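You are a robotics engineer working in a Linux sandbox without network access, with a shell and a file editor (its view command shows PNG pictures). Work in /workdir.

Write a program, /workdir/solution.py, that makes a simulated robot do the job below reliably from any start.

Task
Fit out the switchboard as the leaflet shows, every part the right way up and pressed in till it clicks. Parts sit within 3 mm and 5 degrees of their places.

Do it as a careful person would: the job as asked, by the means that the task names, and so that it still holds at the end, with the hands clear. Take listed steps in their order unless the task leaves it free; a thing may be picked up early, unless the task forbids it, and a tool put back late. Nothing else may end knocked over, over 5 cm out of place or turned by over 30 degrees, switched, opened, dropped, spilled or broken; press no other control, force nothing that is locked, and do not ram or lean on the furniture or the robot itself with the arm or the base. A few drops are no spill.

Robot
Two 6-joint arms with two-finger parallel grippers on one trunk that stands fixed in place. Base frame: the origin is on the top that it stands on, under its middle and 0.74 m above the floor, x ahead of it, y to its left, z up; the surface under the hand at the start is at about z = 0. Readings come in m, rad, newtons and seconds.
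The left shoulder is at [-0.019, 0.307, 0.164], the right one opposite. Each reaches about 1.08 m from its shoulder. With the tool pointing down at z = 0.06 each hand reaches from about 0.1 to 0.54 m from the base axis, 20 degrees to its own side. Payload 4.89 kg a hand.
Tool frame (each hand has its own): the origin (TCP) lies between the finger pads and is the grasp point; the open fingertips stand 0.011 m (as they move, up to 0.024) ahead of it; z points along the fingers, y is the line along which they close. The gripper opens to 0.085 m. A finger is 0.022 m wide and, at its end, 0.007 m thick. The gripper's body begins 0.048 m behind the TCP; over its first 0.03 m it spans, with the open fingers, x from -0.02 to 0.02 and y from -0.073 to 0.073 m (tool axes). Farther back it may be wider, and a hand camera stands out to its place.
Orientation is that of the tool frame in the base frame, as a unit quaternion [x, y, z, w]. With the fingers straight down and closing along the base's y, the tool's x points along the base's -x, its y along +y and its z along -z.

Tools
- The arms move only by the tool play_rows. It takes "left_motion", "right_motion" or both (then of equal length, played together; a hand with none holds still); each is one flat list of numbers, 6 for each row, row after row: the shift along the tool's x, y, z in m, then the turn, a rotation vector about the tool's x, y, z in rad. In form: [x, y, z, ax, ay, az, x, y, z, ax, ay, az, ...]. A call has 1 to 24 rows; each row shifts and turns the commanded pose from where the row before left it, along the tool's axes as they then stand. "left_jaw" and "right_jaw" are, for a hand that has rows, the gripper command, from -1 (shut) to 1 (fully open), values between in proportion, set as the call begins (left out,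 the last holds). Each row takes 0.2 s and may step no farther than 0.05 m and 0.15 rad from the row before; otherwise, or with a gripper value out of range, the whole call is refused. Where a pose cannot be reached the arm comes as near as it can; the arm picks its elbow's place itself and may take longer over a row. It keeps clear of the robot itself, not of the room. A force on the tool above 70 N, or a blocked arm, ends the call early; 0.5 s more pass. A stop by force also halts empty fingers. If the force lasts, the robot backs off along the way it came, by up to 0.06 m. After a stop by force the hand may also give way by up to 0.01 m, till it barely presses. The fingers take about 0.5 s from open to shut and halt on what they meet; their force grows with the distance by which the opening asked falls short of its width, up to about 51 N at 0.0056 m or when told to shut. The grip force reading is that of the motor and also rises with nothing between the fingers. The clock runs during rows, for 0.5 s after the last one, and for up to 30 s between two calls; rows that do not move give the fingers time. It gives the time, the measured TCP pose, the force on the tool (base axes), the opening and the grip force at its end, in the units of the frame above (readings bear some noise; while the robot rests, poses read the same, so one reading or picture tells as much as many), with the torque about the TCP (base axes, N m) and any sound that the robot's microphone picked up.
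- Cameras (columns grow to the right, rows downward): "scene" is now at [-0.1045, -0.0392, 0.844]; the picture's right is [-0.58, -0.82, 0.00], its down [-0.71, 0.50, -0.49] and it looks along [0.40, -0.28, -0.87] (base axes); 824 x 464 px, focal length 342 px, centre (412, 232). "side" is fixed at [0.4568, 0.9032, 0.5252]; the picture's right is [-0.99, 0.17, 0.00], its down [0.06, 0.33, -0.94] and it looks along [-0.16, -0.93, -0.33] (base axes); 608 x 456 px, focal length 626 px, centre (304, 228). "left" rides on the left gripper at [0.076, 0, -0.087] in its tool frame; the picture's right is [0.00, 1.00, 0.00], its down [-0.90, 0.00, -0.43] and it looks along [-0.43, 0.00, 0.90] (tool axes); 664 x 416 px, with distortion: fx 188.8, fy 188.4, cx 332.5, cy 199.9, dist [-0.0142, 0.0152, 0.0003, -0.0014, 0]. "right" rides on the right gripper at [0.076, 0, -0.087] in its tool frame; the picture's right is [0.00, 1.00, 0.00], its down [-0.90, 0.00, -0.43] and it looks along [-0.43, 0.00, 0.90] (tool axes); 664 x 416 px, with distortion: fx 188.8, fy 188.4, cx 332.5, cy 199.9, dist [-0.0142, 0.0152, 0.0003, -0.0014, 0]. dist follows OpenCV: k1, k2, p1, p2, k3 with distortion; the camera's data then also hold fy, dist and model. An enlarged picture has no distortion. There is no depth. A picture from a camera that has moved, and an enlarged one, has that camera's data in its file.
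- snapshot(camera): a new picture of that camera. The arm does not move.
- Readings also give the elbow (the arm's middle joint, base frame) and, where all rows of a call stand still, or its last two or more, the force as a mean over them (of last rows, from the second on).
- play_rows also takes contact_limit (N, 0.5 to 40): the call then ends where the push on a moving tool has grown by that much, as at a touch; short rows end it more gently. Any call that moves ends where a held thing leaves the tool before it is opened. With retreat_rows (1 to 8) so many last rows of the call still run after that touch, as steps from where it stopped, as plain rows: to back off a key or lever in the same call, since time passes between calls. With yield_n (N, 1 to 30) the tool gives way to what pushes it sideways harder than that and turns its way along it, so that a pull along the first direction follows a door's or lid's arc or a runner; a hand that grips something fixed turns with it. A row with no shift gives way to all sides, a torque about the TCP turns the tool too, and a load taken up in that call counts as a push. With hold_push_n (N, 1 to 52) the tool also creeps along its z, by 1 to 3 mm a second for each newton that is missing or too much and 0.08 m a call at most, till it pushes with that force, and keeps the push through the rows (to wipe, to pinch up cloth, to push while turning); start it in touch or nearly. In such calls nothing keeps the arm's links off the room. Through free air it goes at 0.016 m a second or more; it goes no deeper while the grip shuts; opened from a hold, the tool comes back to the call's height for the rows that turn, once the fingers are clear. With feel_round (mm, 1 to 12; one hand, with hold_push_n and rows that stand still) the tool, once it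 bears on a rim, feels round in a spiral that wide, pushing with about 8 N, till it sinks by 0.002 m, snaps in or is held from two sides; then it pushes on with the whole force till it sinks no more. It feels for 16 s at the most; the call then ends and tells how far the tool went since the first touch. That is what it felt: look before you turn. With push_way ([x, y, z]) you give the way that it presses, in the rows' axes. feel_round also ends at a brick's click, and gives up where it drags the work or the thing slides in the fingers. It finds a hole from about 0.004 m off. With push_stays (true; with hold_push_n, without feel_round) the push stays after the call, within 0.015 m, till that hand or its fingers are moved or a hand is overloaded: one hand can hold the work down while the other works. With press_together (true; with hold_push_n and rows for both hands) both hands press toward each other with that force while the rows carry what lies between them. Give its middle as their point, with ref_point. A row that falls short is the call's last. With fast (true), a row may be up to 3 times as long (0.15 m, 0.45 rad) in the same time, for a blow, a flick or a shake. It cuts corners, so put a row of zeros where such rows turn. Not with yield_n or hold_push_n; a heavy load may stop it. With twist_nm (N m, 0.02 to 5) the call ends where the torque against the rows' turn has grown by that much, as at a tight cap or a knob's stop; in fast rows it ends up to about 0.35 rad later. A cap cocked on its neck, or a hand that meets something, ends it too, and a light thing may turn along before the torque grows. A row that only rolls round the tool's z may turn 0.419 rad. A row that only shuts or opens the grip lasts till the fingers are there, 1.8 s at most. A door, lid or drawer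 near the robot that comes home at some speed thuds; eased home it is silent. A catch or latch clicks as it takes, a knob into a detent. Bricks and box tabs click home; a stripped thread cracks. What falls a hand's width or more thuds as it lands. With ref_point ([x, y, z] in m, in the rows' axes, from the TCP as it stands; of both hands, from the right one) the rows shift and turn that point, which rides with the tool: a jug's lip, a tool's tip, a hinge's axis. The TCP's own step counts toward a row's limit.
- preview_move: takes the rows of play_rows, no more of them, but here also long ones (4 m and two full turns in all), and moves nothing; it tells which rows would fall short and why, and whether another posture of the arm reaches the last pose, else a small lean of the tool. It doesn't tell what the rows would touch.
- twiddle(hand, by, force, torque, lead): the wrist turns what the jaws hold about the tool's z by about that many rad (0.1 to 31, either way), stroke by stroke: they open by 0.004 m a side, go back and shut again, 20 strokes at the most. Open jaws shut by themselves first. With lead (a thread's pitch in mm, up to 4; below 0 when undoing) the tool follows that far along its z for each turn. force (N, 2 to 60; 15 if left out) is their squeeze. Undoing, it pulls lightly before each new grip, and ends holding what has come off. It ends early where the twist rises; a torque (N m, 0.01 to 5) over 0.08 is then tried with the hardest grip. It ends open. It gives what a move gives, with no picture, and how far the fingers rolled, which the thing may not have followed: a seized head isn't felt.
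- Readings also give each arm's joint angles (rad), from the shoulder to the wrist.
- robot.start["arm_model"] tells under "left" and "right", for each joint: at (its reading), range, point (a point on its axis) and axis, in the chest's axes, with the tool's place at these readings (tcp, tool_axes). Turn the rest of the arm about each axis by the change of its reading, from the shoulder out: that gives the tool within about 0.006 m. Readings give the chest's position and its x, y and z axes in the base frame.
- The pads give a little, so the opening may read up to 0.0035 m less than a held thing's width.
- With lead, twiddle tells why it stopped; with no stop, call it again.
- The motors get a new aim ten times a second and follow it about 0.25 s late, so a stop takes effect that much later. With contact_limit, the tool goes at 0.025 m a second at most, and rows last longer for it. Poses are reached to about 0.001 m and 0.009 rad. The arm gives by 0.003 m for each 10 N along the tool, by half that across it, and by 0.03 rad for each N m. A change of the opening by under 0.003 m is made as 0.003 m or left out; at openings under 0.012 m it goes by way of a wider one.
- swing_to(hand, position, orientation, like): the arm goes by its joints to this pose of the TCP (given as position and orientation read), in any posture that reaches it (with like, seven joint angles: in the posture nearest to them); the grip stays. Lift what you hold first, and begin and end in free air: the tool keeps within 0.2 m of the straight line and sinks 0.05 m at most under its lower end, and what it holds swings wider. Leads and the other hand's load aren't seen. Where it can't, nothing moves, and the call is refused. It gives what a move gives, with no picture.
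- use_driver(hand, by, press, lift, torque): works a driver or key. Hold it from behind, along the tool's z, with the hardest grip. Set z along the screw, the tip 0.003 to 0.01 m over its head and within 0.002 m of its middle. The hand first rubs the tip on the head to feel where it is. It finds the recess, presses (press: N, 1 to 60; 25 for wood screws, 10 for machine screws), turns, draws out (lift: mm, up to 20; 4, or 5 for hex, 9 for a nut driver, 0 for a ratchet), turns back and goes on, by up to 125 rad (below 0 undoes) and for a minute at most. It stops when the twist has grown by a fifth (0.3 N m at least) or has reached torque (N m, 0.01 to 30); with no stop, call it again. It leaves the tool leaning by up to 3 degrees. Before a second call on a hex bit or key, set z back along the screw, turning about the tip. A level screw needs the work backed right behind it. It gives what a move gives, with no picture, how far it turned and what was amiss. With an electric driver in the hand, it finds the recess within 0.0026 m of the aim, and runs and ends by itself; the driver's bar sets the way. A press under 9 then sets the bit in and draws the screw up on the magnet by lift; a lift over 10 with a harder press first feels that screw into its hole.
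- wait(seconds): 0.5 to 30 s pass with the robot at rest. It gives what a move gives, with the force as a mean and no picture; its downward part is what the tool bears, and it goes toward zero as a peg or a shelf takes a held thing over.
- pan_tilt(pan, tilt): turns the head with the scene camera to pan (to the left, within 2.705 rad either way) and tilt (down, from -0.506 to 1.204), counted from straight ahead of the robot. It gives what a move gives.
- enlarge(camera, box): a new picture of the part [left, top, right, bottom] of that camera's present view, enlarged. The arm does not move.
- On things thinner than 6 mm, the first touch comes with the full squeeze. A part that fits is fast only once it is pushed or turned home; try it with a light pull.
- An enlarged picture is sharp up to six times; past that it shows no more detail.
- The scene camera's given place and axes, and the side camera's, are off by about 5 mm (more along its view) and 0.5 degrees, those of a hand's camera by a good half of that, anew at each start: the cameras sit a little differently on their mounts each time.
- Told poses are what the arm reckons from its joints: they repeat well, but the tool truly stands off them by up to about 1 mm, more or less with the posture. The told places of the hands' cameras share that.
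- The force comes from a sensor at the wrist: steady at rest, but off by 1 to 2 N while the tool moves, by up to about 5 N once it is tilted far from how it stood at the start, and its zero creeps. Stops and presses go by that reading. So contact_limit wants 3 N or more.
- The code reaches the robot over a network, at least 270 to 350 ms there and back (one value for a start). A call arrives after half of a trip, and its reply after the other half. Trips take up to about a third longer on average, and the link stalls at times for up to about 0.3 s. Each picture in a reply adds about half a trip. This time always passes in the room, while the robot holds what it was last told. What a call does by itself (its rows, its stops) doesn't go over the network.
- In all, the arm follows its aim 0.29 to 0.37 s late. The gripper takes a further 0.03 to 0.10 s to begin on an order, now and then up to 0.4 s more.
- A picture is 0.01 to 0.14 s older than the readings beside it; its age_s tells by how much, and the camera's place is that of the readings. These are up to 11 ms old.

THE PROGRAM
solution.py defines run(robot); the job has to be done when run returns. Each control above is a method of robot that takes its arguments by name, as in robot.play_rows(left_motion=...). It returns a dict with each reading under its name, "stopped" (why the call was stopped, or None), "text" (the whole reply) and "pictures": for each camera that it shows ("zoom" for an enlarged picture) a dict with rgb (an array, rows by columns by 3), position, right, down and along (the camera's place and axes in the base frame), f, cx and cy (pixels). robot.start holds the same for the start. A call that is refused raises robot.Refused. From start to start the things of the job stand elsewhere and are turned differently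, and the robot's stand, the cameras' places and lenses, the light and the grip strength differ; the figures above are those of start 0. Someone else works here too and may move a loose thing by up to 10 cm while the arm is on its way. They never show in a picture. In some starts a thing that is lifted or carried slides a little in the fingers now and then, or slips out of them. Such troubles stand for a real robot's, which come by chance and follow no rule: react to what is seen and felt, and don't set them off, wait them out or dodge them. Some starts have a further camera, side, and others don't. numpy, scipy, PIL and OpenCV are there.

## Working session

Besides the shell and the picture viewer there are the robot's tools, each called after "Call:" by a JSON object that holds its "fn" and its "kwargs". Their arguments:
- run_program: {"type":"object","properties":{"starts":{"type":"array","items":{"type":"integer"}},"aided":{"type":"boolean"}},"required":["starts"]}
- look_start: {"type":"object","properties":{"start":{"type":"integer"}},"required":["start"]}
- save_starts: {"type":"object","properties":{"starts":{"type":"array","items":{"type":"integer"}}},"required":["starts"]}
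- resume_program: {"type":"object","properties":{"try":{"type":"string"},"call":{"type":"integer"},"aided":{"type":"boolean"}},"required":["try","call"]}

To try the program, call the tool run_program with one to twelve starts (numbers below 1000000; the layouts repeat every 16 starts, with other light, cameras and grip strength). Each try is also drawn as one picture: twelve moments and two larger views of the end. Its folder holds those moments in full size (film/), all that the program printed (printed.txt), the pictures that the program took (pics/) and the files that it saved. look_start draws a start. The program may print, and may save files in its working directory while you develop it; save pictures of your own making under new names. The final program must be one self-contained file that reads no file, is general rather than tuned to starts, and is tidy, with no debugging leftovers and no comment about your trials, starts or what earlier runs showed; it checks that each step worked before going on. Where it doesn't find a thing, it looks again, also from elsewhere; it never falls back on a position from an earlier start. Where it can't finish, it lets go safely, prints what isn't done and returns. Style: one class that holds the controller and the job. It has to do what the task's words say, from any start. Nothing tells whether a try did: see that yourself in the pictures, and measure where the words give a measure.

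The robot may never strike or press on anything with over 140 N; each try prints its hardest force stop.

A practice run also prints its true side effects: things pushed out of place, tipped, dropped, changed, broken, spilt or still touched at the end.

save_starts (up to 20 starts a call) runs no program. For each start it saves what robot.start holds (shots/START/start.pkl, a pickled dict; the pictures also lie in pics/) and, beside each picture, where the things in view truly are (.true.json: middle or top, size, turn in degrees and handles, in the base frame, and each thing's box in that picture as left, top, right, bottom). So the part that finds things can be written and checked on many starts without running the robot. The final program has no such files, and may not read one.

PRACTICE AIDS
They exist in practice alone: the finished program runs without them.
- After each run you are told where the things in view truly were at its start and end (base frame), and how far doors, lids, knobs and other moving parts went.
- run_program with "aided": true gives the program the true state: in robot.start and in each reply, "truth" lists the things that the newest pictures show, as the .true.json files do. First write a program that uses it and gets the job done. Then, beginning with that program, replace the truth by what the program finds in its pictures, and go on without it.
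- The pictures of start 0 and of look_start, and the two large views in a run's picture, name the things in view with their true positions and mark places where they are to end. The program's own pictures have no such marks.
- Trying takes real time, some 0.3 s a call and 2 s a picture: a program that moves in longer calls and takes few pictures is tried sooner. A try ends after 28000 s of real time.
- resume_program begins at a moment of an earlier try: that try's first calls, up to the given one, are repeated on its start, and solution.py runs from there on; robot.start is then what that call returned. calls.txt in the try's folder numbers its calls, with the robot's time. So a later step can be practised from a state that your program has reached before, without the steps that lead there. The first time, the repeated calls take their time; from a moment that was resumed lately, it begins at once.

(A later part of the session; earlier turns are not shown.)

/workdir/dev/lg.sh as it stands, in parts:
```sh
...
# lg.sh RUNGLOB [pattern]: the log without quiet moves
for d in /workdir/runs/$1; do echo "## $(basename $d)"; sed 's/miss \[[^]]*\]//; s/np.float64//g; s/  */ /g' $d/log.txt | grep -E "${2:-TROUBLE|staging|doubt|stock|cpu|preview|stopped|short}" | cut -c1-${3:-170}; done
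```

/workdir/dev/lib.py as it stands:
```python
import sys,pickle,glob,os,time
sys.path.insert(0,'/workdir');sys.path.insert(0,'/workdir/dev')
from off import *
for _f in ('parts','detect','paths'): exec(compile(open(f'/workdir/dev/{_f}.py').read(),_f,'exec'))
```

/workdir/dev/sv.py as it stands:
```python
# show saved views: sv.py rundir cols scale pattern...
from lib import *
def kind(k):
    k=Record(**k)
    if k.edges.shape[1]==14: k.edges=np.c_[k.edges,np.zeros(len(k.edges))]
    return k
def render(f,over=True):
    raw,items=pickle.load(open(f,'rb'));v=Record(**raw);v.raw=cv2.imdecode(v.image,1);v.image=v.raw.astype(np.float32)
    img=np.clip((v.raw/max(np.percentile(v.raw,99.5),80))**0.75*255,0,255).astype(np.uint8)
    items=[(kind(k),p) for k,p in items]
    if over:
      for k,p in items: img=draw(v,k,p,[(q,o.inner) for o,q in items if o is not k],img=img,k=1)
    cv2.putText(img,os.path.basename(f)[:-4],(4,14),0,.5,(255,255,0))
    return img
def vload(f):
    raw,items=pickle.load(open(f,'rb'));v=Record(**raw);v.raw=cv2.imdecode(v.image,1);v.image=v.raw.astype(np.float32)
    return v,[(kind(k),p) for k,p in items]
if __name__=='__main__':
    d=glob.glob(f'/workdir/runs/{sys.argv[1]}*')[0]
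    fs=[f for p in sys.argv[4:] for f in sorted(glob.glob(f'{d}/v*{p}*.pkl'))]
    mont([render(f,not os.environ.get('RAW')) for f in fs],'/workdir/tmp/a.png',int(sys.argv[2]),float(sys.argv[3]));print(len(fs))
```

Call:
{"fn": "run_program", "kwargs": {"starts": [35,37,26,27,28,29,30,31,17,23,24,25]}}

```text
start 35: the program ran to its end; ended at 669 s after 397 calls; force stops 0; side effects: none; picture: runs/028_start35/film.png
truly, at the start (base frame, m): grid frame middle [0.325, -0.11, 0.007], turned -88.0 degrees; pilot lamp module middle [0.115, -0.646, 0.016], turned -103.0 degrees; rocker switch module middle [0.143, -0.324, 0.017], turned -90.0 degrees; rocker switch module middle [0.174, -0.741, 0.017], turned -71.0 degrees; rocker switch module middle [0.174, -0.122, 0.017], turned -103.0 degrees; bell push module middle [0.142, -0.012, 0.017], turned -77.0 degrees; fan regulator module middle [0.089, 0.051, 0.02], turned -107.0 degrees; dimmer module middle [0.255, 0.107, 0.02], turned -112.0 degrees; power switch module middle [0.204, -0.795, 0.017], turned -85.0 degrees; socket module middle [0.131, -0.832, 0.015], turned -123.0 degrees; rocker switch module middle [0.203, -0.615, 0.017], turned -53.0 degrees; rocker switch module middle [0.099, -0.172, 0.017], turned -66.0 degrees; charging port module middle [0.144, -0.24, 0.015], turned -72.0 degrees; power switch module middle [0.12, -0.573, 0.017], turned -107.0 degrees; socket module middle [0.245, -0.869, 0.015], turned -84.0 degrees; cover plate middle [0.338, -0.682, 0.006], turned -88.0 degrees
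truly, at the end (base frame, m): grid frame middle [0.273, -0.4, 0.051], turned -90.0 degrees; pilot lamp module middle [0.303, -0.311, 0.052], turned -90.0 degrees; rocker switch module middle [0.143, -0.324, 0.017], turned -90.0 degrees; rocker switch module middle [0.185, -0.714, 0.017], turned -75.0 degrees; rocker switch module middle [0.303, -0.333, 0.053], turned -90.0 degrees; bell push module middle [0.142, -0.012, 0.017], turned -77.0 degrees; fan regulator module middle [0.089, 0.051, 0.02], turned -107.0 degrees; dimmer module middle [0.255, 0.107, 0.02], turned -112.0 degrees; power switch module middle [0.204, -0.795, 0.017], turned -85.0 degrees; socket module middle [0.131, -0.832, 0.015], turned -123.0 degrees; rocker switch module middle [0.203, -0.615, 0.017], turned -53.0 degrees; rocker switch module middle [0.099, -0.172, 0.017], turned -66.0 degrees; charging port module middle [0.144, -0.24, 0.015], turned -72.0 degrees; power switch module middle [0.12, -0.573, 0.017], turned -107.0 degrees; socket module middle [0.245, -0.869, 0.015], turned -84.0 degrees; cover plate middle [0.338, -0.682, 0.006], turned -88.0 degrees
rocker switch: the hand was stopped on its way.
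rocker switch: the hand was stopped.
rocker switch: the fingers did not close on it.
rocker switch: the fingers did not close on it.
rocker switch: the fingers did not close on it.
rocker switch: the fingers did not close on it.
rocker switch: the fingers did not close on it.
rocker switch: the fingers did not close on it.
rocker switch: the fingers did not close on it.
rocker switch: the fingers did not close on it.
rocker switch: the fingers did not close on it.
rocker switch: the fingers did not close on it.
Giving up: the rocker switch would not go in.
Not fitted: rocker switch, rocker switch, bell push, fan regulator, dimmer, power switch, white socket, rocker switch, rocker switch, charging port, power switch, grey socket, cover plate, blue knob, orange knob, phone adaptor, night light

start 37: the program ran to its end; ended at 948 s after 572 calls; force stops 0; side effects: none; picture: runs/028_start37/film.png
truly, at the start (base frame, m): grid frame middle [0.342, -0.124, 0.007], turned -83.0 degrees; pilot lamp module middle [0.149, -0.649, 0.016], turned -95.0 degrees; rocker switch module middle [0.165, -0.332, 0.017], turned -84.0 degrees; rocker switch module middle [0.118, -0.756, 0.017], turned -98.0 degrees; rocker switch module middle [0.082, -0.12, 0.017], turned -61.0 degrees; bell push module middle [0.18, -0.003, 0.017], turned -91.0 degrees; fan regulator module middle [0.141, 0.066, 0.02], turned -111.0 degrees; dimmer module middle [0.279, 0.05, 0.02], turned -90.0 degrees; power switch module middle [0.192, -0.792, 0.017], turned -109.0 degrees; socket module middle [0.214, -0.904, 0.015], turned -75.0 degrees; rocker switch module middle [0.087, -0.557, 0.017], turned -56.0 degrees; rocker switch module middle [0.159, -0.14,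 0.017], turned -104.0 degrees; charging port module middle [0.132, -0.209, 0.015], turned -113.0 degrees; power switch module middle [0.203, -0.725, 0.017], turned -107.0 degrees; socket module middle [0.294, -0.898, 0.015], turned -92.0 degrees; cover plate middle [0.348, -0.679, 0.006], turned -82.0 degrees
truly, at the end (base frame, m): grid frame middle [0.273, -0.4, 0.051], turned -90.0 degrees; pilot lamp module middle [0.303, -0.311, 0.052], turned -90.0 degrees; rocker switch module middle [0.243, -0.4, 0.053], turned -90.0 degrees; rocker switch module middle [0.303, -0.333, 0.053], turned -90.0 degrees; rocker switch module middle [0.303, -0.378, 0.053], turned -90.0 degrees; bell push module middle [0.303, -0.4, 0.053], turned -90.0 degrees; fan regulator module middle [0.303, -0.434, 0.056], turned -90.0 degrees; dimmer module middle [0.303, -0.478, 0.056], turned -90.0 degrees; power switch module middle [0.243, -0.445, 0.053], turned -90.0 degrees; socket module middle [0.243, -0.344, 0.051], turned -90.0 degrees; rocker switch module middle [0.243, -0.378, 0.053], turned -90.0 degrees; rocker switch module middle [0.303, -0.356, 0.053], turned -90.0 degrees; charging port module middle [0.243, -0.422, 0.051], turned -89.0 degrees; power switch module middle [0.243, -0.311, 0.053], turned -90.0 degrees; socket module middle [0.243, -0.478, 0.051], turned -90.0 degrees; cover plate middle [0.273, -0.4, 0.058], turned -90.0 degrees
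grid frame: it no longer lies where it was seen.
charging port: the hand was stopped.
night light: the hand fell short.
Every part is fitted.

start 26: the program ran to its end; ended at 908 s after 532 calls; force stops 0; side effects: none; picture: runs/028_start26/film.png
truly, at the start (base frame, m): grid frame middle [0.344, -0.114, 0.007], turned -90.0 degrees; pilot lamp module middle [0.13, -0.59, 0.016], turned -92.0 degrees; rocker switch module middle [0.21, -0.186, 0.017], turned -71.0 degrees; rocker switch module middle [0.106, -0.669, 0.017], turned -93.0 degrees; rocker switch module middle [0.147, -0.126, 0.017], turned -76.0 degrees; bell push module middle [0.202, 0.003, 0.017], turned -111.0 degrees; fan regulator module middle [0.099, -0.021, 0.02], turned -69.0 degrees; dimmer module middle [0.19, 0.092, 0.02], turned -102.0 degrees; power switch module middle [0.108, -0.795, 0.017], turned -114.0 degrees; socket module middle [0.195, -0.853, 0.015], turned -113.0 degrees; rocker switch module middle [0.226, -0.596, 0.017], turned -119.0 degrees; rocker switch module middle [0.218, -0.1, 0.017], turned -78.0 degrees; charging port module middle [0.145, -0.258, 0.015], turned -112.0 degrees; power switch module middle [0.18, -0.675, 0.017], turned -125.0 degrees; socket module middle [0.296, -0.855, 0.015], turned -89.0 degrees; cover plate middle [0.343, -0.685, 0.006], turned -90.0 degrees
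truly, at the end (base frame, m): grid frame middle [0.273, -0.4, 0.051], turned -90.0 degrees; pilot lamp module middle [0.303, -0.311, 0.052], turned -90.0 degrees; rocker switch module middle [0.303, -0.378, 0.053], turned -90.0 degrees; rocker switch module middle [0.243, -0.378, 0.053], turned -90.0 degrees; rocker switch module middle [0.303, -0.355, 0.053], turned -90.0 degrees; bell push module middle [0.303, -0.4, 0.053], turned -90.0 degrees; fan regulator module middle [0.303, -0.433, 0.056], turned -90.0 degrees; dimmer module middle [0.303, -0.478, 0.056], turned -90.0 degrees; power switch module middle [0.243, -0.311, 0.053], turned -91.0 degrees; socket module middle [0.243, -0.344, 0.051], turned -90.0 degrees; rocker switch module middle [0.243, -0.4, 0.053], turned -90.0 degrees; rocker switch module middle [0.303, -0.333, 0.053], turned -90.0 degrees; charging port module middle [0.243, -0.422, 0.051], turned -91.0 degrees; power switch module middle [0.243, -0.445, 0.053], turned -90.0 degrees; socket module middle [0.243, -0.478, 0.051], turned -90.0 degrees; cover plate middle [0.273, -0.4, 0.058], turned -90.0 degrees
phone adaptor: the hand fell short.
Every part is fitted.

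start 27: the program ran to its end; ended at 1094 s after 619 calls; force stops 0; side effects: none; picture: runs/028_start27/film.png
truly, at the start (base frame, m): grid frame middle [0.333, -0.112, 0.007], turned -88.0 degrees; pilot lamp module middle [0.094, -0.538, 0.016], turned -64.0 degrees; rocker switch module middle [0.199, -0.237, 0.017], turned -85.0 degrees; rocker switch module middle [0.221, -0.643, 0.017], turned -105.0 degrees; rocker switch module middle [0.14, -0.137, 0.017], turned -75.0 degrees; bell push module middle [0.107, -0.056, 0.017], turned -84.0 degrees; fan regulator module middle [0.139, 0.018, 0.02], turned -81.0 degrees; dimmer module middle [0.222, 0.083, 0.02], turned -70.0 degrees; power switch module middle [0.113, -0.716, 0.017], turned -76.0 degrees; socket module middle [0.14, -0.777, 0.015], turned -71.0 degrees; rocker switch module middle [0.172, -0.572, 0.017], turned -63.0 degrees; rocker switch module middle [0.18, -0.074, 0.017], turned -99.0 degrees; charging port module middle [0.102, -0.2, 0.015], turned -107.0 degrees; power switch module middle [0.11, -0.63, 0.017], turned -82.0 degrees; socket module middle [0.234, -0.849, 0.015], turned -115.0 degrees; cover plate middle [0.343, -0.673, 0.006], turned -90.0 degrees
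truly, at the end (base frame, m): grid frame middle [0.273, -0.4, 0.051], turned -90.0 degrees; pilot lamp module middle [0.303, -0.311, 0.052], turned -89.0 degrees; rocker switch module middle [0.243, -0.378, 0.053], turned -90.0 degrees; rocker switch module middle [0.303, -0.378, 0.053], turned -90.0 degrees; rocker switch module middle [0.303, -0.355, 0.053], turned -90.0 degrees; bell push module middle [0.303, -0.4, 0.053], turned -90.0 degrees; fan regulator module middle [0.303, -0.433, 0.056], turned -90.0 degrees; dimmer module middle [0.303, -0.478, 0.056], turned -90.0 degrees; power switch module middle [0.243, -0.311, 0.053], turned -90.0 degrees; socket module middle [0.243, -0.344, 0.051], turned -90.0 degrees; rocker switch module middle [0.243, -0.4, 0.053], turned -90.0 degrees; rocker switch module middle [0.303, -0.333, 0.053], turned -90.0 degrees; charging port module middle [0.243, -0.422, 0.051], turned -90.0 degrees; power switch module middle [0.243, -0.445, 0.053], turned -90.0 degrees; socket module middle [0.243, -0.478, 0.051], turned -90.0 degrees; cover plate middle [0.273, -0.4, 0.058], turned -90.0 degrees
charging port: it caught on the way in.
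charging port: it caught on the way in.
charging port: it caught on the way in.
phone adaptor: the hand fell short.
night light: it no longer lies where it was seen.
Giving up: no night light is to be seen.
Not fitted: night light

start 28: the program ran to its end; ended at 929 s after 534 calls; force stops 0; side effects: none; picture: runs/028_start28/film.png
truly, at the start (base frame, m): grid frame middle [0.363, -0.11, 0.007], turned -89.0 degrees; pilot lamp module middle [0.152, -0.552, 0.016], turned -93.0 degrees; rocker switch module middle [0.144, -0.266, 0.017], turned -70.0 degrees; rocker switch module middle [0.1, -0.746, 0.017], turned -87.0 degrees; rocker switch module middle [0.188, -0.218, 0.017], turned -85.0 degrees; bell push module middle [0.225, 0.008, 0.017], turned -92.0 degrees; fan regulator module middle [0.145, -0.013, 0.02], turned -81.0 degrees; dimmer module middle [0.256, 0.065, 0.02], turned -115.0 degrees; power switch module middle [0.182, -0.824, 0.017], turned -78.0 degrees; socket module middle [0.185, -0.894, 0.015], turned -115.0 degrees; rocker switch module middle [0.209, -0.618, 0.017], turned -116.0 degrees; rocker switch module middle [0.167, -0.082, 0.017], turned -94.0 degrees; charging port module middle [0.108, -0.175, 0.015], turned -115.0 degrees; power switch module middle [0.1, -0.683, 0.017], turned -117.0 degrees; socket module middle [0.285, -0.892, 0.015], turned -115.0 degrees; cover plate middle [0.367, -0.672, 0.006], turned -91.0 degrees
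truly, at the end (base frame, m): grid frame middle [0.273, -0.4, 0.051], turned -90.0 degrees; pilot lamp module middle [0.303, -0.311, 0.052], turned -90.0 degrees; rocker switch module middle [0.243, -0.4, 0.053], turned -89.0 degrees; rocker switch module middle [0.303, -0.333, 0.053], turned -90.0 degrees; rocker switch module middle [0.303, -0.378, 0.053], turned -90.0 degrees; bell push module middle [0.303, -0.4, 0.053], turned -90.0 degrees; fan regulator module middle [0.303, -0.433, 0.056], turned -90.0 degrees; dimmer module middle [0.303, -0.478, 0.056], turned -90.0 degrees; power switch module middle [0.243, -0.311, 0.053], turned -90.0 degrees; socket module middle [0.243, -0.344, 0.051], turned -90.0 degrees; rocker switch module middle [0.243, -0.378, 0.053], turned -90.0 degrees; rocker switch module middle [0.303, -0.355, 0.053], turned -90.0 degrees; charging port module middle [0.243, -0.422, 0.051], turned -90.0 degrees; power switch module middle [0.243, -0.445, 0.053], turned -90.0 degrees; socket module middle [0.243, -0.478, 0.051], turned -90.0 degrees; cover plate middle [0.273, -0.4, 0.058], turned -90.0 degrees
bell push: the fingers did not close on it.
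bell push: the fingers did not close on it.
dimmer: the fingers did not close on it.
phone adaptor: the hand fell short.
Every part is fitted.

start 29: the program ran to its end; ended at 241 s after 197 calls; force stops 0; side effects: sb pilot is still touched; picture: runs/028_start29/film.png
truly, at the start (base frame, m): grid frame middle [0.336, -0.108, 0.007], turned -93.0 degrees; pilot lamp module middle [0.118, -0.525, 0.016], turned -74.0 degrees; rocker switch module middle [0.114, -0.277, 0.017], turned -92.0 degrees; rocker switch module middle [0.145, -0.642, 0.017], turned -106.0 degrees; rocker switch module middle [0.147, -0.112, 0.017], turned -108.0 degrees; bell push module middle [0.084, -0.055, 0.017], turned -66.0 degrees; fan regulator module middle [0.119, 0.032, 0.02], turned -81.0 degrees; dimmer module middle [0.239, 0.09, 0.02], turned -91.0 degrees; power switch module middle [0.157, -0.741, 0.017], turned -68.0 degrees; socket module middle [0.105, -0.882, 0.015], turned -68.0 degrees; rocker switch module middle [0.187, -0.577, 0.017], turned -81.0 degrees; rocker switch module middle [0.215, -0.093, 0.017], turned -102.0 degrees; charging port module middle [0.147, -0.196, 0.015], turned -75.0 degrees; power switch module middle [0.169, -0.695, 0.017], turned -91.0 degrees; socket module middle [0.202, -0.867, 0.015], turned -94.0 degrees; cover plate middle [0.339, -0.692, 0.006], turned -90.0 degrees
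truly, at the end (base frame, m): grid frame middle [0.273, -0.4, 0.051], turned -90.0 degrees; pilot lamp module middle [0.303, -0.311, 0.054], turned -90.0 degrees; rocker switch module middle [0.114, -0.277, 0.017], turned -92.0 degrees; rocker switch module middle [0.145, -0.642, 0.017], turned -106.0 degrees; rocker switch module middle [0.147, -0.112, 0.017], turned -108.0 degrees; bell push module middle [0.084, -0.055, 0.017], turned -66.0 degrees; fan regulator module middle [0.119, 0.032, 0.02], turned -81.0 degrees; dimmer module middle [0.239, 0.09, 0.02], turned -91.0 degrees; power switch module middle [0.157, -0.741, 0.017], turned -68.0 degrees; socket module middle [0.105, -0.882, 0.015], turned -68.0 degrees; rocker switch module middle [0.187, -0.577, 0.017], turned -81.0 degrees; rocker switch module middle [0.215, -0.093, 0.017], turned -102.0 degrees; charging port module middle [0.147, -0.196, 0.015], turned -75.0 degrees; power switch module middle [0.169, -0.695, 0.017], turned -91.0 degrees; socket module middle [0.202, -0.867, 0.015], turned -94.0 degrees; cover plate middle [0.339, -0.692, 0.006], turned -90.0 degrees
pilot lamp: the hand fell short.
pilot lamp: the hand fell short.
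pilot lamp: the hand fell short.
pilot lamp: the hand fell short.
pilot lamp: the hand fell short.
pilot lamp: the hand fell short.
pilot lamp: the hand fell short.
pilot lamp: the hand fell short.
pilot lamp: the hand fell short.
pilot lamp: the hand fell short.
pilot lamp: the hand fell short.
pilot lamp: the hand fell short.
Giving up: the pilot lamp would not go in.
While withdrawing: the hand fell short.
Not fitted: pilot lamp, rocker switch, rocker switch, rocker switch, bell push, fan regulator, dimmer, power switch, white socket, rocker switch, rocker switch, charging port, power switch, grey socket, cover plate, blue knob, orange knob, phone adaptor, night light

start 30: the program ran to its end; ended at 956 s after 552 calls; force stops 0; side effects: none; picture: runs/028_start30/film.png
truly, at the start (base frame, m): grid frame middle [0.339, -0.159, 0.007], turned -88.0 degrees; pilot lamp module middle [0.108, -0.559, 0.016], turned -106.0 degrees; rocker switch module middle [0.206, -0.285, 0.017], turned -65.0 degrees; rocker switch module middle [0.108, -0.718, 0.017], turned -91.0 degrees; rocker switch module middle [0.211, -0.155, 0.017], turned -103.0 degrees; bell push module middle [0.164, -0.065, 0.017], turned -77.0 degrees; fan regulator module middle [0.083, -0.11, 0.02], turned -89.0 degrees; dimmer module middle [0.281, 0.038, 0.02], turned -110.0 degrees; power switch module middle [0.205, -0.807, 0.017], turned -75.0 degrees; socket module middle [0.1, -0.78, 0.015], turned -116.0 degrees; rocker switch module middle [0.136, -0.619, 0.017], turned -106.0 degrees; rocker switch module middle [0.158, -0.108, 0.017], turned -92.0 degrees; charging port module middle [0.219, -0.206, 0.015], turned -107.0 degrees; power switch module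 middle [0.205, -0.708, 0.017], turned -66.0 degrees; socket module middle [0.197, -0.901, 0.015], turned -123.0 degrees; cover plate middle [0.343, -0.735, 0.006], turned -90.0 degrees
truly, at the end (base frame, m): grid frame middle [0.273, -0.45, 0.051], turned -90.0 degrees; pilot lamp module middle [0.303, -0.361, 0.052], turned -90.0 degrees; rocker switch module middle [0.243, -0.45, 0.053], turned -90.0 degrees; rocker switch module middle [0.303, -0.383, 0.053], turned -90.0 degrees; rocker switch module middle [0.303, -0.428, 0.053], turned -89.0 degrees; bell push module middle [0.303, -0.45, 0.053], turned -90.0 degrees; fan regulator module middle [0.303, -0.483, 0.056], turned -90.0 degrees; dimmer module middle [0.303, -0.528, 0.056], turned -90.0 degrees; power switch module middle [0.243, -0.361, 0.053], turned -90.0 degrees; socket module middle [0.243, -0.394, 0.051], turned -90.0 degrees; rocker switch module middle [0.243, -0.428, 0.053], turned -90.0 degrees; rocker switch module middle [0.303, -0.405, 0.053], turned -90.0 degrees; charging port module middle [0.243, -0.472, 0.051], turned -90.0 degrees; power switch module middle [0.243, -0.495, 0.053], turned -90.0 degrees; socket module middle [0.243, -0.528, 0.051], turned -90.0 degrees; cover plate middle [0.273, -0.45, 0.058], turned -90.0 degrees
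charging port: the fingers did not close on it.
charging port: the fingers did not close on it.
phone adaptor: the hand fell short.
Every part is fitted.

start 31: the program ran to its end; ended at 1022 s after 642 calls; force stops 0; side effects: none; picture: runs/028_start31/film.png
truly, at the start (base frame, m): grid frame middle [0.322, -0.124, 0.007], turned -91.0 degrees; pilot lamp module middle [0.133, -0.563, 0.016], turned -107.0 degrees; rocker switch module middle [0.097, -0.265, 0.017], turned -67.0 degrees; rocker switch module middle [0.122, -0.687, 0.017], turned -79.0 degrees; rocker switch module middle [0.211, -0.142, 0.017], turned -100.0 degrees; bell push module middle [0.131, -0.078, 0.017], turned -106.0 degrees; fan regulator module middle [0.168, 0.05, 0.02], turned -86.0 degrees; dimmer module middle [0.242, 0.054, 0.02], turned -122.0 degrees; power switch module middle [0.128, -0.806, 0.017], turned -76.0 degrees; socket module middle [0.197, -0.871, 0.015], turned -79.0 degrees; rocker switch module middle [0.213, -0.627, 0.017], turned -117.0 degrees; rocker switch module middle [0.144, -0.027, 0.017], turned -87.0 degrees; charging port module middle [0.142, -0.144, 0.015], turned -64.0 degrees; power switch module middle [0.187, -0.682, 0.017], turned -113.0 degrees; socket module middle [0.287, -0.888, 0.015], turned -94.0 degrees; cover plate middle [0.339, -0.674, 0.006], turned -90.0 degrees
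truly, at the end (base frame, m): grid frame middle [0.273, -0.4, 0.051], turned -90.0 degrees; pilot lamp module middle [0.303, -0.311, 0.052], turned -90.0 degrees; rocker switch module middle [0.097, -0.265, 0.017], turned -67.0 degrees; rocker switch module middle [0.303, -0.378, 0.053], turned -90.0 degrees; rocker switch module middle [0.303, -0.355, 0.053], turned -90.0 degrees; bell push module middle [0.303, -0.4, 0.053], turned -91.0 degrees; fan regulator module middle [0.303, -0.433, 0.056], turned -90.0 degrees; dimmer module middle [0.303, -0.478, 0.056], turned -90.0 degrees; power switch module middle [0.129, -0.852, 0.011], turned -86.0 degrees; socket module middle [0.197, -0.871, 0.015], turned -79.0 degrees; rocker switch module middle [0.213, -0.627, 0.017], turned -117.0 degrees; rocker switch module middle [0.303, -0.333, 0.053], turned -90.0 degrees; charging port module middle [0.142, -0.144, 0.015], turned -64.0 degrees; power switch module middle [0.187, -0.682, 0.017], turned -113.0 degrees; socket module middle [0.287, -0.888, 0.015], turned -94.0 degrees; cover plate middle [0.339, -0.674, 0.006], turned -90.0 degrees
bell push: the fingers did not close on it.
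bell push: the fingers did not close on it.
dimmer: the fingers did not close on it.
power switch: the hand was stopped.
power switch: the fingers did not close on it.
power switch: the fingers did not close on it.
power switch: the fingers did not close on it.
power switch: the fingers did not close on it.
power switch: the fingers did not close on it.
power switch: the fingers did not close on it.
power switch: the fingers did not close on it.
power switch: the fingers did not close on it.
power switch: the fingers did not close on it.
power switch: the fingers did not close on it.
power switch: the fingers did not close on it.
Giving up: the power switch would not go in.
Not fitted: power switch, white socket, rocker switch, rocker switch, charging port, power switch, grey socket, cover plate, blue knob, orange knob, phone adaptor, night light

start 17: the program ran to its end; ended at 1048 s after 571 calls; force stops 1, the hardest at 89 N; side effects: none; picture: runs/028_start17/film.png
truly, at the start (base frame, m): grid frame middle [0.328, -0.124, 0.007], turned -92.0 degrees; pilot lamp module middle [0.11, -0.586, 0.016], turned -99.0 degrees; rocker switch module middle [0.206, -0.232, 0.017], turned -103.0 degrees; rocker switch module middle [0.114, -0.695, 0.017], turned -97.0 degrees; rocker switch module middle [0.12, -0.11, 0.017], turned -115.0 degrees; bell push module middle [0.141, -0.03, 0.017], turned -90.0 degrees; fan regulator module middle [0.091, 0.028, 0.02], turned -86.0 degrees; dimmer module middle [0.229, 0.058, 0.02], turned -87.0 degrees; power switch module middle [0.294, -0.838, 0.017], turned -74.0 degrees; socket module middle [0.085, -0.805, 0.015], turned -123.0 degrees; rocker switch module middle [0.175, -0.584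, 0.017], turned -76.0 degrees; rocker switch module middle [0.196, -0.142, 0.017], turned -81.0 degrees; charging port module middle [0.134, -0.209, 0.015], turned -60.0 degrees; power switch module middle [0.183, -0.693, 0.017], turned -88.0 degrees; socket module middle [0.197, -0.859, 0.015], turned -113.0 degrees; cover plate middle [0.346, -0.672, 0.006], turned -89.0 degrees
truly, at the end (base frame, m): grid frame middle [0.273, -0.4, 0.051], turned -90.0 degrees; pilot lamp module middle [0.303, -0.311, 0.052], turned -89.0 degrees; rocker switch module middle [0.243, -0.378, 0.053], turned -89.0 degrees; rocker switch module middle [0.303, -0.333, 0.053], turned -89.0 degrees; rocker switch module middle [0.303, -0.378, 0.053], turned -90.0 degrees; bell push module middle [0.303, -0.4, 0.053], turned -90.0 degrees; fan regulator module middle [0.303, -0.433, 0.056], turned -90.0 degrees; dimmer module middle [0.303, -0.478, 0.056], turned -90.0 degrees; power switch module middle [0.243, -0.311, 0.053], turned -90.0 degrees; socket module middle [0.243, -0.344, 0.051], turned -90.0 degrees; rocker switch module middle [0.243, -0.4, 0.053], turned -90.0 degrees; rocker switch module middle [0.303, -0.355, 0.053], turned -90.0 degrees; charging port module middle [0.243, -0.422, 0.051], turned -90.0 degrees; power switch module middle [0.243, -0.445, 0.053], turned -90.0 degrees; socket module middle [0.243, -0.478, 0.051], turned -90.0 degrees; cover plate middle [0.273, -0.4, 0.058], turned -90.0 degrees
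fan regulator: it no longer lies where it was seen.
fan regulator: the fingers did not close on it.
dimmer: it did not go home.
dimmer: the fingers did not close on it.
dimmer: the hand was stopped.
night light: it no longer lies where it was seen.
Giving up: no night light is to be seen.
Not fitted: night light

start 23: the program ran to its end; ended at 1045 s after 623 calls; force stops 0; side effects: none; picture: runs/028_start23/film.png
truly, at the start (base frame, m): grid frame middle [0.357, -0.164, 0.007], turned -77.0 degrees; pilot lamp module middle [0.119, -0.636, 0.016], turned -95.0 degrees; rocker switch module middle [0.209, -0.228, 0.017], turned -119.0 degrees; rocker switch module middle [0.148, -0.777, 0.017], turned -107.0 degrees; rocker switch module middle [0.144, -0.166, 0.017], turned -97.0 degrees; bell push module middle [0.194, -0.063, 0.017], turned -87.0 degrees; fan regulator module middle [0.096, -0.042, 0.02], turned -57.0 degrees; dimmer module middle [0.198, -0.004, 0.02], turned -81.0 degrees; power switch module middle [0.156, -0.862, 0.017], turned -110.0 degrees; socket module middle [0.163, -0.919, 0.015], turned -91.0 degrees; rocker switch module middle [0.099, -0.54, 0.017], turned -80.0 degrees; rocker switch module middle [0.188, -0.118, 0.017], turned -85.0 degrees; charging port module middle [0.121, -0.222, 0.015], turned -110.0 degrees; power switch module middle [0.24, -0.723, 0.017], turned -67.0 degrees; socket module middle [0.275, -0.955, 0.015], turned -64.0 degrees; cover plate middle [0.368, -0.736, 0.006], turned -86.0 degrees
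truly, at the end (base frame, m): grid frame middle [0.273, -0.45, 0.051], turned -90.0 degrees; pilot lamp module middle [0.303, -0.361, 0.052], turned -90.0 degrees; rocker switch module middle [0.243, -0.428, 0.053], turned -90.0 degrees; rocker switch module middle [0.303, -0.428, 0.053], turned -90.0 degrees; rocker switch module middle [0.303, -0.405, 0.053], turned -90.0 degrees; bell push module middle [0.303, -0.45, 0.053], turned -89.0 degrees; fan regulator module middle [0.303, -0.484, 0.056], turned -90.0 degrees; dimmer module middle [0.303, -0.528, 0.056], turned -90.0 degrees; power switch module middle [0.243, -0.361, 0.053], turned -90.0 degrees; socket module middle [0.243, -0.394, 0.051], turned -90.0 degrees; rocker switch module middle [0.243, -0.45, 0.053], turned -90.0 degrees; rocker switch module middle [0.303, -0.383, 0.053], turned -90.0 degrees; charging port module middle [0.243, -0.472, 0.051], turned -91.0 degrees; power switch module middle [0.243, -0.495, 0.053], turned -89.0 degrees; socket module middle [0.243, -0.528, 0.051], turned -90.0 degrees; cover plate middle [0.273, -0.45, 0.058], turned -90.0 degrees
bell push: the fingers did not close on it.
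bell push: the fingers did not close on it.
dimmer: the fingers did not close on it.
blue knob: the fingers did not close on it.
phone adaptor: the hand fell short.
phone adaptor: it is not seen to lie well in the fingers.
phone adaptor: it is not seen to lie well in the fingers.
phone adaptor: it is not seen to lie well in the fingers.
phone adaptor: it is not seen to lie well in the fingers.
phone adaptor: it is not seen to lie well in the fingers.
phone adaptor: it is not seen to lie well in the fingers.
phone adaptor: it is not seen to lie well in the fingers.
phone adaptor: it is not seen to lie well in the fingers.
phone adaptor: it is not seen to lie well in the fingers.
phone adaptor: it is not seen to lie well in the fingers.
phone adaptor: it is not seen to lie well in the fingers.
Giving up: the phone adaptor would not go in.
While withdrawing: it is not seen to lie well in the fingers.
Not fitted: phone adaptor, night light

start 24: the program ran to its end; ended at 975 s after 608 calls; force stops 0; side effects: none; picture: runs/028_start24/film.png
truly, at the start (base frame, m): grid frame middle [0.362, -0.216, 0.007], turned -91.0 degrees; pilot lamp module middle [0.224, -0.735, 0.016], turned -124.0 degrees; rocker switch module middle [0.159, -0.317, 0.017], turned -76.0 degrees; rocker switch module middle [0.095, -0.716, 0.017], turned -89.0 degrees; rocker switch module middle [0.222, -0.246, 0.017], turned -103.0 degrees; bell push module middle [0.201, -0.079, 0.017], turned -111.0 degrees; fan regulator module middle [0.074, -0.16, 0.02], turned -118.0 degrees; dimmer module middle [0.182, -0.008, 0.02], turned -124.0 degrees; power switch module middle [0.123, -0.9, 0.017], turned -64.0 degrees; socket module middle [0.215, -0.949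, 0.015], turned -102.0 degrees; rocker switch module middle [0.161, -0.664, 0.017], turned -75.0 degrees; rocker switch module middle [0.179, -0.153, 0.017], turned -104.0 degrees; charging port module middle [0.136, -0.24, 0.015], turned -99.0 degrees; power switch module middle [0.174, -0.799, 0.017], turned -82.0 degrees; socket module middle [0.285, -0.966, 0.015], turned -95.0 degrees; cover plate middle [0.343, -0.785, 0.006], turned -90.0 degrees
truly, at the end (base frame, m): grid frame middle [0.273, -0.5, 0.051], turned -90.0 degrees; pilot lamp module middle [0.303, -0.411, 0.052], turned -90.0 degrees; rocker switch module middle [0.243, -0.5, 0.053], turned -89.0 degrees; rocker switch module middle [0.303, -0.433, 0.053], turned -90.0 degrees; rocker switch module middle [0.243, -0.478, 0.053], turned -90.0 degrees; bell push module middle [0.303, -0.5, 0.053], turned -90.0 degrees; fan regulator module middle [0.303, -0.533, 0.056], turned -90.0 degrees; dimmer module middle [0.303, -0.578, 0.056], turned -90.0 degrees; power switch module middle [0.243, -0.545, 0.053], turned -90.0 degrees; socket module middle [0.243, -0.444, 0.051], turned -90.0 degrees; rocker switch module middle [0.303, -0.478, 0.053], turned -91.0 degrees; rocker switch module middle [0.303, -0.455, 0.053], turned -90.0 degrees; charging port module middle [0.243, -0.522, 0.051], turned -89.0 degrees; power switch module middle [0.243, -0.411, 0.053], turned -90.0 degrees; socket module middle [0.243, -0.578, 0.051], turned -90.0 degrees; cover plate middle [0.273, -0.5, 0.058], turned -90.0 degrees
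dimmer: the fingers did not close on it.
charging port: the fingers did not close on it.
phone adaptor: the hand fell short.
phone adaptor: it is not seen to lie well in the fingers.
phone adaptor: it is not seen to lie well in the fingers.
phone adaptor: it is not seen to lie well in the fingers.
phone adaptor: it is not seen to lie well in the fingers.
phone adaptor: it is not seen to lie well in the fingers.
phone adaptor: it is not seen to lie well in the fingers.
phone adaptor: it is not seen to lie well in the fingers.
phone adaptor: it is not seen to lie well in the fingers.
phone adaptor: it is not seen to lie well in the fingers.
phone adaptor: it is not seen to lie well in the fingers.
phone adaptor: it is not seen to lie well in the fingers.
Giving up: the phone adaptor would not go in.
While withdrawing: it is not seen to lie well in the fingers.
Not fitted: phone adaptor, night light

start 25: the program ran to its end; ended at 931 s after 586 calls; force stops 0; side effects: none; picture: runs/028_start25/film.png
truly, at the start (base frame, m): grid frame middle [0.33, -0.228, 0.007], turned -93.0 degrees; pilot lamp module middle [0.112, -0.68, 0.016], turned -92.0 degrees; rocker switch module middle [0.208, -0.334, 0.017], turned -69.0 degrees; rocker switch module middle [0.12, -0.806, 0.017], turned -93.0 degrees; rocker switch module middle [0.211, -0.231, 0.017], turned -116.0 degrees; bell push module middle [0.149, -0.122, 0.017], turned -88.0 degrees; fan regulator module middle [0.163, -0.029, 0.02], turned -112.0 degrees; dimmer module middle [0.244, 0.004, 0.02], turned -104.0 degrees; power switch module middle [0.193, -0.931, 0.017], turned -119.0 degrees; socket module middle [0.076, -0.93, 0.015], turned -122.0 degrees; rocker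 switch module middle [0.123, -0.581, 0.017], turned -111.0 degrees; rocker switch module middle [0.172, -0.175, 0.017], turned -63.0 degrees; charging port module middle [0.107, -0.266, 0.015], turned -92.0 degrees; power switch module middle [0.178, -0.732, 0.017], turned -120.0 degrees; socket module middle [0.199, -0.994, 0.015], turned -87.0 degrees; cover plate middle [0.335, -0.788, 0.006], turned -92.0 degrees
truly, at the end (base frame, m): grid frame middle [0.273, -0.5, 0.051], turned -90.0 degrees; pilot lamp module middle [0.303, -0.411, 0.052], turned -90.0 degrees; rocker switch module middle [0.243, -0.5, 0.053], turned -90.0 degrees; rocker switch module middle [0.303, -0.433, 0.053], turned -90.0 degrees; rocker switch module middle [0.303, -0.478, 0.053], turned -90.0 degrees; bell push module middle [0.303, -0.5, 0.053], turned -90.0 degrees; fan regulator module middle [0.303, -0.533, 0.056], turned -90.0 degrees; dimmer module middle [0.303, -0.578, 0.056], turned -90.0 degrees; power switch module middle [0.243, -0.411, 0.053], turned -90.0 degrees; socket module middle [0.243, -0.444, 0.051], turned -90.0 degrees; rocker switch module middle [0.243, -0.478, 0.053], turned -90.0 degrees; rocker switch module middle [0.303, -0.455, 0.053], turned -90.0 degrees; charging port module middle [0.243, -0.522, 0.051], turned -89.0 degrees; power switch module middle [0.243, -0.545, 0.053], turned -90.0 degrees; socket module middle [0.243, -0.578, 0.051], turned -90.0 degrees; cover plate middle [0.273, -0.5, 0.058], turned -90.0 degrees
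bell push: the fingers did not close on it.
fan regulator: it did not go home.
phone adaptor: the hand fell short.
phone adaptor: it is not seen to lie well in the fingers.
phone adaptor: it is not seen to lie well in the fingers.
phone adaptor: it is not seen to lie well in the fingers.
phone adaptor: it is not seen to lie well in the fingers.
phone adaptor: it is not seen to lie well in the fingers.
phone adaptor: it is not seen to lie well in the fingers.
phone adaptor: it is not seen to lie well in the fingers.
phone adaptor: it is not seen to lie well in the fingers.
phone adaptor: it is not seen to lie well in the fingers.
phone adaptor: it is not seen to lie well in the fingers.
phone adaptor: it is not seen to lie well in the fingers.
Giving up: the phone adaptor would not go in.
While withdrawing: it is not seen to lie well in the fingers.
Not fitted: phone adaptor, night light
```

```bash
cd /workdir/dev
ctx(){ sed 's/np.float64//g; s/  */ /g' ../runs/$1/log.txt | grep -B${3:-4} -A${4:-0} -m${5:-1} -E "$2" | cut -c1-${6:-210}; echo ---; }; declare -f ctx > ctx.sh
ctx 028_start28 'did not close' 6 0 1; ctx 028_start30 'did not close' 4 0 1; ctx 028_start26 'fell short' 7 8 1;  ctx 028_start29 'fell short' 4 6 1 260
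```

```text
[157 283] play 13 {'right_jaw': -1.0} miss [-0.6 -0.5 0.78 -7.24 -2.24 -2.52] F [0.3, -0.2, -0.4] open 0.0 
[158 283] anchor [-0.08 -0.01 0.17] [-0.18 0.07 -0.1 ] 0.88 380
[158 283] loose [ -0.9 -1.55 18.59 5.86 -10.62 -1.24] [0.82 0.79 0.73 0.73 0.72 0.75 0.95 0.95] 0.95
[159 287] play 13 {'right_jaw': 0.15294117647058814} miss [ 0.29 -0.17 -0.44 4.24 -1.42 -1.97] F [0.3, 0.2, -0.1] open 0.0492 
[160 289] play 1 {'contact_limit': 6} miss [ 0.39 0.33 -0.14 4.24 -1.42 -1.97] F [0.0, -0.1, 0.0] open 0.0492 
[161 291] play 1 {'right_jaw': -1.0} miss [ 0.39 0.23 -0.34 4.24 -1.42 -1.97] F [-0.2, -0.2, 1.0] open 0.0 
[161 291] TROUBLE the fingers did not close on it
---
[305 543] play 9 {'right_jaw': -0.27600000000000013} miss [-1.05 0.3 -1.35 3.16 -1.43 1.14] F [0.6, 0.1, 0.3] open 0.031 
[306 543] pick charging port [ 0.37 -0.77 -0.44 -0. -0. 10.58] 0.97 [1.33 0.45]
[307 547] play 2 {'contact_limit': 8} miss [ 0.13 -0.01 -0.22 1.69 0.44 3.23] F [0.5, 0.5, 1.0] open 0.031 
[308 548] play 1 {'right_jaw': -1.0} miss [ 0.13 -0.01 -0.22 1.69 0.44 3.23] F [0.6, 0.6, 0.9] open 0.0 
[308 548] TROUBLE the fingers did not close on it
---
[467 817] play 14 {'contact_limit': 6} miss [ 1.3 0.56 -4.37 -4.14 -2.96 -0.57] F [0.6, -0.6, -1.4] open 0.0359 stopped in row 14 (right hand): the force on the tool changed by as much as was asked; the command
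[467 817] TEXT stopped in row 14 (right hand): the force on the tool changed by as much as was asked; the commanded pose now lies on the row's line, as far along as the tool got | 
[467 817] inserted 6.03 gap 1.5
[468 818] play 3 {'contact_limit': 18} miss [ 0.55 -0.22 -4. -6.07 1.24 -0.82] F [-1.3, 1.7, 9.3] open 0.0359 
[468 818] inserted 1.5 gap 1.5
[469 820] play 1 {'right_jaw': -0.06823529411764717} miss [ 0.55 -0.22 -4. -6.07 1.24 -0.82] F [0.7, -0.3, -0.6] open 0.0397 
[469 820] TEXT | 
[469 820] TROUBLE the hand fell short
[469 820] == 18 phone adaptor
[470 822] play 1 {} miss [0. 0. 0. 0. 0. 0.] F [0.3, -0.2, -0.4] open 0.0397 
[471 823] play 2 {} miss [-0.18 0.88 3.71 3.95 -4.01 0.47] F [0.4, -0.5, -1.0] open 0.0397 
[471 823] TEXT | 
[473 825] play 4 {} miss [-0.71 -0.18 0.03 -2.38 5.16 2.66] F [0.0, -0.4, -0.5] open 0.0397 
[474 825] doubt 0.39
[475 827] play 1 {} miss [ 0.61 -0.2 0.11 -0.4 3.16 2.89] F [-0.4, -0.6, -0.9] open 0.0397 
[477 829] play 1 {} miss [-0.37 -0.3 -0.35 -2.4 1.18 2.71] F [0.3, -0.9, -0.4] open 0.0397 
---
[65 137] felt 
[66 138] play 1 {'right_jaw': 0.15294117647058814} miss [ 0. 0. 0. 2.32 -1.32 -2.15] F [1.0, 0.8, 0.6] open 0.0487 
[67 139] play 1 {} miss [-19.69 -0.15 22.98 2.32 -1.32 -2.15] F [1.2, 0.7, 0.0] open 0.0487 
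[67 139] TEXT | 
[67 139] TROUBLE the hand fell short
[67 139] == 1 pilot lamp
[68 140] play 1 {} miss [-0.07 -0. 0.08 0. 0. 0. ] F [1.0, 0.8, 0.0] open 0.0487 
[69 142] play 1 {'right_jaw': 0.23999999999999977} miss [-0.14 -0. 0.01 0. 0. 0. ] F [1.1, 0.7, 0.1] open 0.0528 
[70 143] play 1 {} miss [-25.24 -0.05 28.81 0. 0. 0. ] F [1.2, 1.0, -0.2] open 0.0528 
[70 143] TEXT | 
[71 143] preview 0.02 14 right hand would fall short: row 1 (row 1: the arm would meet the robot's body; short by 0.039 m and 0.0 rad; another posture of the arm reaches the last pose)
---
```

```bash
cd /workdir/dev; . ./ctx.sh; ctx 028_start29 'felt' 22 0 1 250 | grep -v TEXT; ctx 028_start30 'did not close' 8 14 1 170; python3 sv.py 028_start28 2 0.9 0158_ 0149_ 0150_ 0151_ 0152_ 0153_
```

```text
[49 100] play 4 {} miss [ 3.22 -0.88 -11.21 -0.28 5.67 -0.07] F [-12.3, 3.9, 37.9] open 0.0 heard: snap
[49 100] pressed 0.06070089723915484 [-12.3, 3.9, 37.9] True
[50 101] play 2 {} miss [ 0.55 -0.77 -0.43 -0.27 -2.25 -0.07] F [0.5, 0.3, 0.3] open 0.0 
[50 101] SAVED 01
[50 101] == 1 pilot lamp
[52 101] grip (180, 40, (3.115), (0.0))
[54 106] play 13 {'right_jaw': 0.2705882352941176} miss [-0.01 0.6 -0.55 -5.49 0.15 -1.58] F [0.9, 0.6, 0.7] open 0.0545 
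[55 106] pick pilot lamp [-0.51 -0.26 -0.95 0. -0. 2.86] 1.0 [1.12 0.72]
[56 110] play 2 {'contact_limit': 8} miss [ 0.28 -0.13 -0.63 -4.16 0.93 0.07] F [1.5, 1.1, 1.1] open 0.0545 
[57 112] play 1 {'right_jaw': -1.0} miss [ 0.25 -0.06 -0.78 -4.87 -1.12 -1.47] F [1.6, 1.3, 1.4] open 0.0452 
[58 113] play 2 {} miss [-0.22 -0.29 -0.92 -3.02 2.42 0.48] F [1.4, 0.7, 0.6] open 0.0452 
[59 113] held [-0.07 0.01 -0.13 -0.85 -2.65 -5.38] 0.95 44
[61 118] play 13 {} miss [-0.15 0.25 -1.79 1.6 -0.95 -5.27] F [1.2, 0.7, -0.2] open 0.0452 
[62 118] held [-0.04 -0.01 -0.13 -0.81 -4.03 -6.73] 0.95 44
[62 118] anchor [ 0.26 0.12 -0.29] [ 0.11 0.18 -0.72] 0.88 63
[62 118] at [ 0.94 1. 37.8 4.57 -2.46 6.25]
[63 119] play 1 {} miss [-1.03 0.56 -0.69 1.6 -0.95 -5.27] F [0.9, 0.7, 0.1] open 0.0452 
[64 123] play 15 {'contact_limit': 6} miss [ 17.34 0.59 -22.45 1.6 -0.95 -5.27] F [0.7, 0.7, 0.1] open 0.0452 
[64 123] inserted 37.66 gap 9.32
[65 137] play 2 {'hold_push_n': 12, 'feel_round': 3, 'push_way': [-0.6440754855741656, -0.0030336519533880058, 0.7649559241147352]} miss [-18.5 -0.49 21.67 -1.56 18.37 3.93] F [1.0, 1.5, 1.2] open 0.0452 stopped in row 2 (right hand): it sank and bea
[65 137] felt 
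---
[303 540] play 2 {} miss [-1. 0.1 -1.19 -0.2 -0.27 0.71] F [0.7, 0.9, 0.6] open 0.0 
[303 540] SAVED 12
[303 540] == 12 charging port
[304 540] grip (270, 16, (0.0), (0.0))
[305 543] play 9 {'right_jaw': -0.27600000000000013} miss [-1.05 0.3 -1.35 3.16 -1.43 1.14] F [0.6, 0.1, 0.3] open 0.031 
[306 543] pick charging port [ 0.37 -0.77 -0.44 -0. -0. 10.58] 0.97 [1.33 0.45]
[307 547] play 2 {'contact_limit': 8} miss [ 0.13 -0.01 -0.22 1.69 0.44 3.23] F [0.5, 0.5, 1.0] open 0.031 
[308 548] play 1 {'right_jaw': -1.0} miss [ 0.13 -0.01 -0.22 1.69 0.44 3.23] F [0.6, 0.6, 0.9] open 0.0 
[308 548] TROUBLE the fingers did not close on it
[308 548] == 12 charging port
[309 549] play 1 {} miss [ 0.13 -0.01 -0.22 1.69 0.44 3.23] F [0.6, 0.7, 1.0] open 0.0 
[310 551] play 1 {'right_jaw': -0.5294117647058824} miss [ 0.1 -0.01 -0.12 1.69 0.44 3.23] F [0.5, 0.6, 0.9] open 0.0202 
[311 552] play 2 {} miss [-0.3 0.3 0.11 0.82 -3.52 5.1 ] F [0.0, 0.7, 0.7] open 0.0202 
[312 556] play 15 {'right_jaw': 1.0} miss [-0.26 -0.3 0.15 -1.41 4.24 -0. ] F [0.4, 0.2, -0.3] open 0.085 
[314 559] play 6 {'right_jaw': 1.0} miss [ 0.04 0.3 -0.35 -5.66 -5.66 2.83] F [0.6, 0.7, 0.3] open 0.085 
[316 562] play 6 {'right_jaw': 1.0} miss [ 0.74 0.1 0.05 -1.41 -7.07 2.83] F [0.9, 0.0, 0.5] open 0.085 
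[318 565] play 6 {'right_jaw': 1.0} miss [ 0.34 -0.1 -0.35 -4.24 1.41 1.41] F [0.2, 0.5, 0.3] open 0.085 
[319 565] found cover plate [ 341.23 -735.26 0.09] -90 0.71
[319 565] found grey socket [ 194.54 -901.15 -0.06] -123 0.67
[319 565] found power switch [ 203.6 -708.37 0. ] -65 0.66
[319 565] found charging port [ 141.43 -152.1 0.04] -108 0.61
[319 565] found phone adaptor [ 385.48 -408.96 21.61] -90 0.47
[319 565] found orange knob [ 476.5 -892.55 -0. ] -90 0.43
---
3
```

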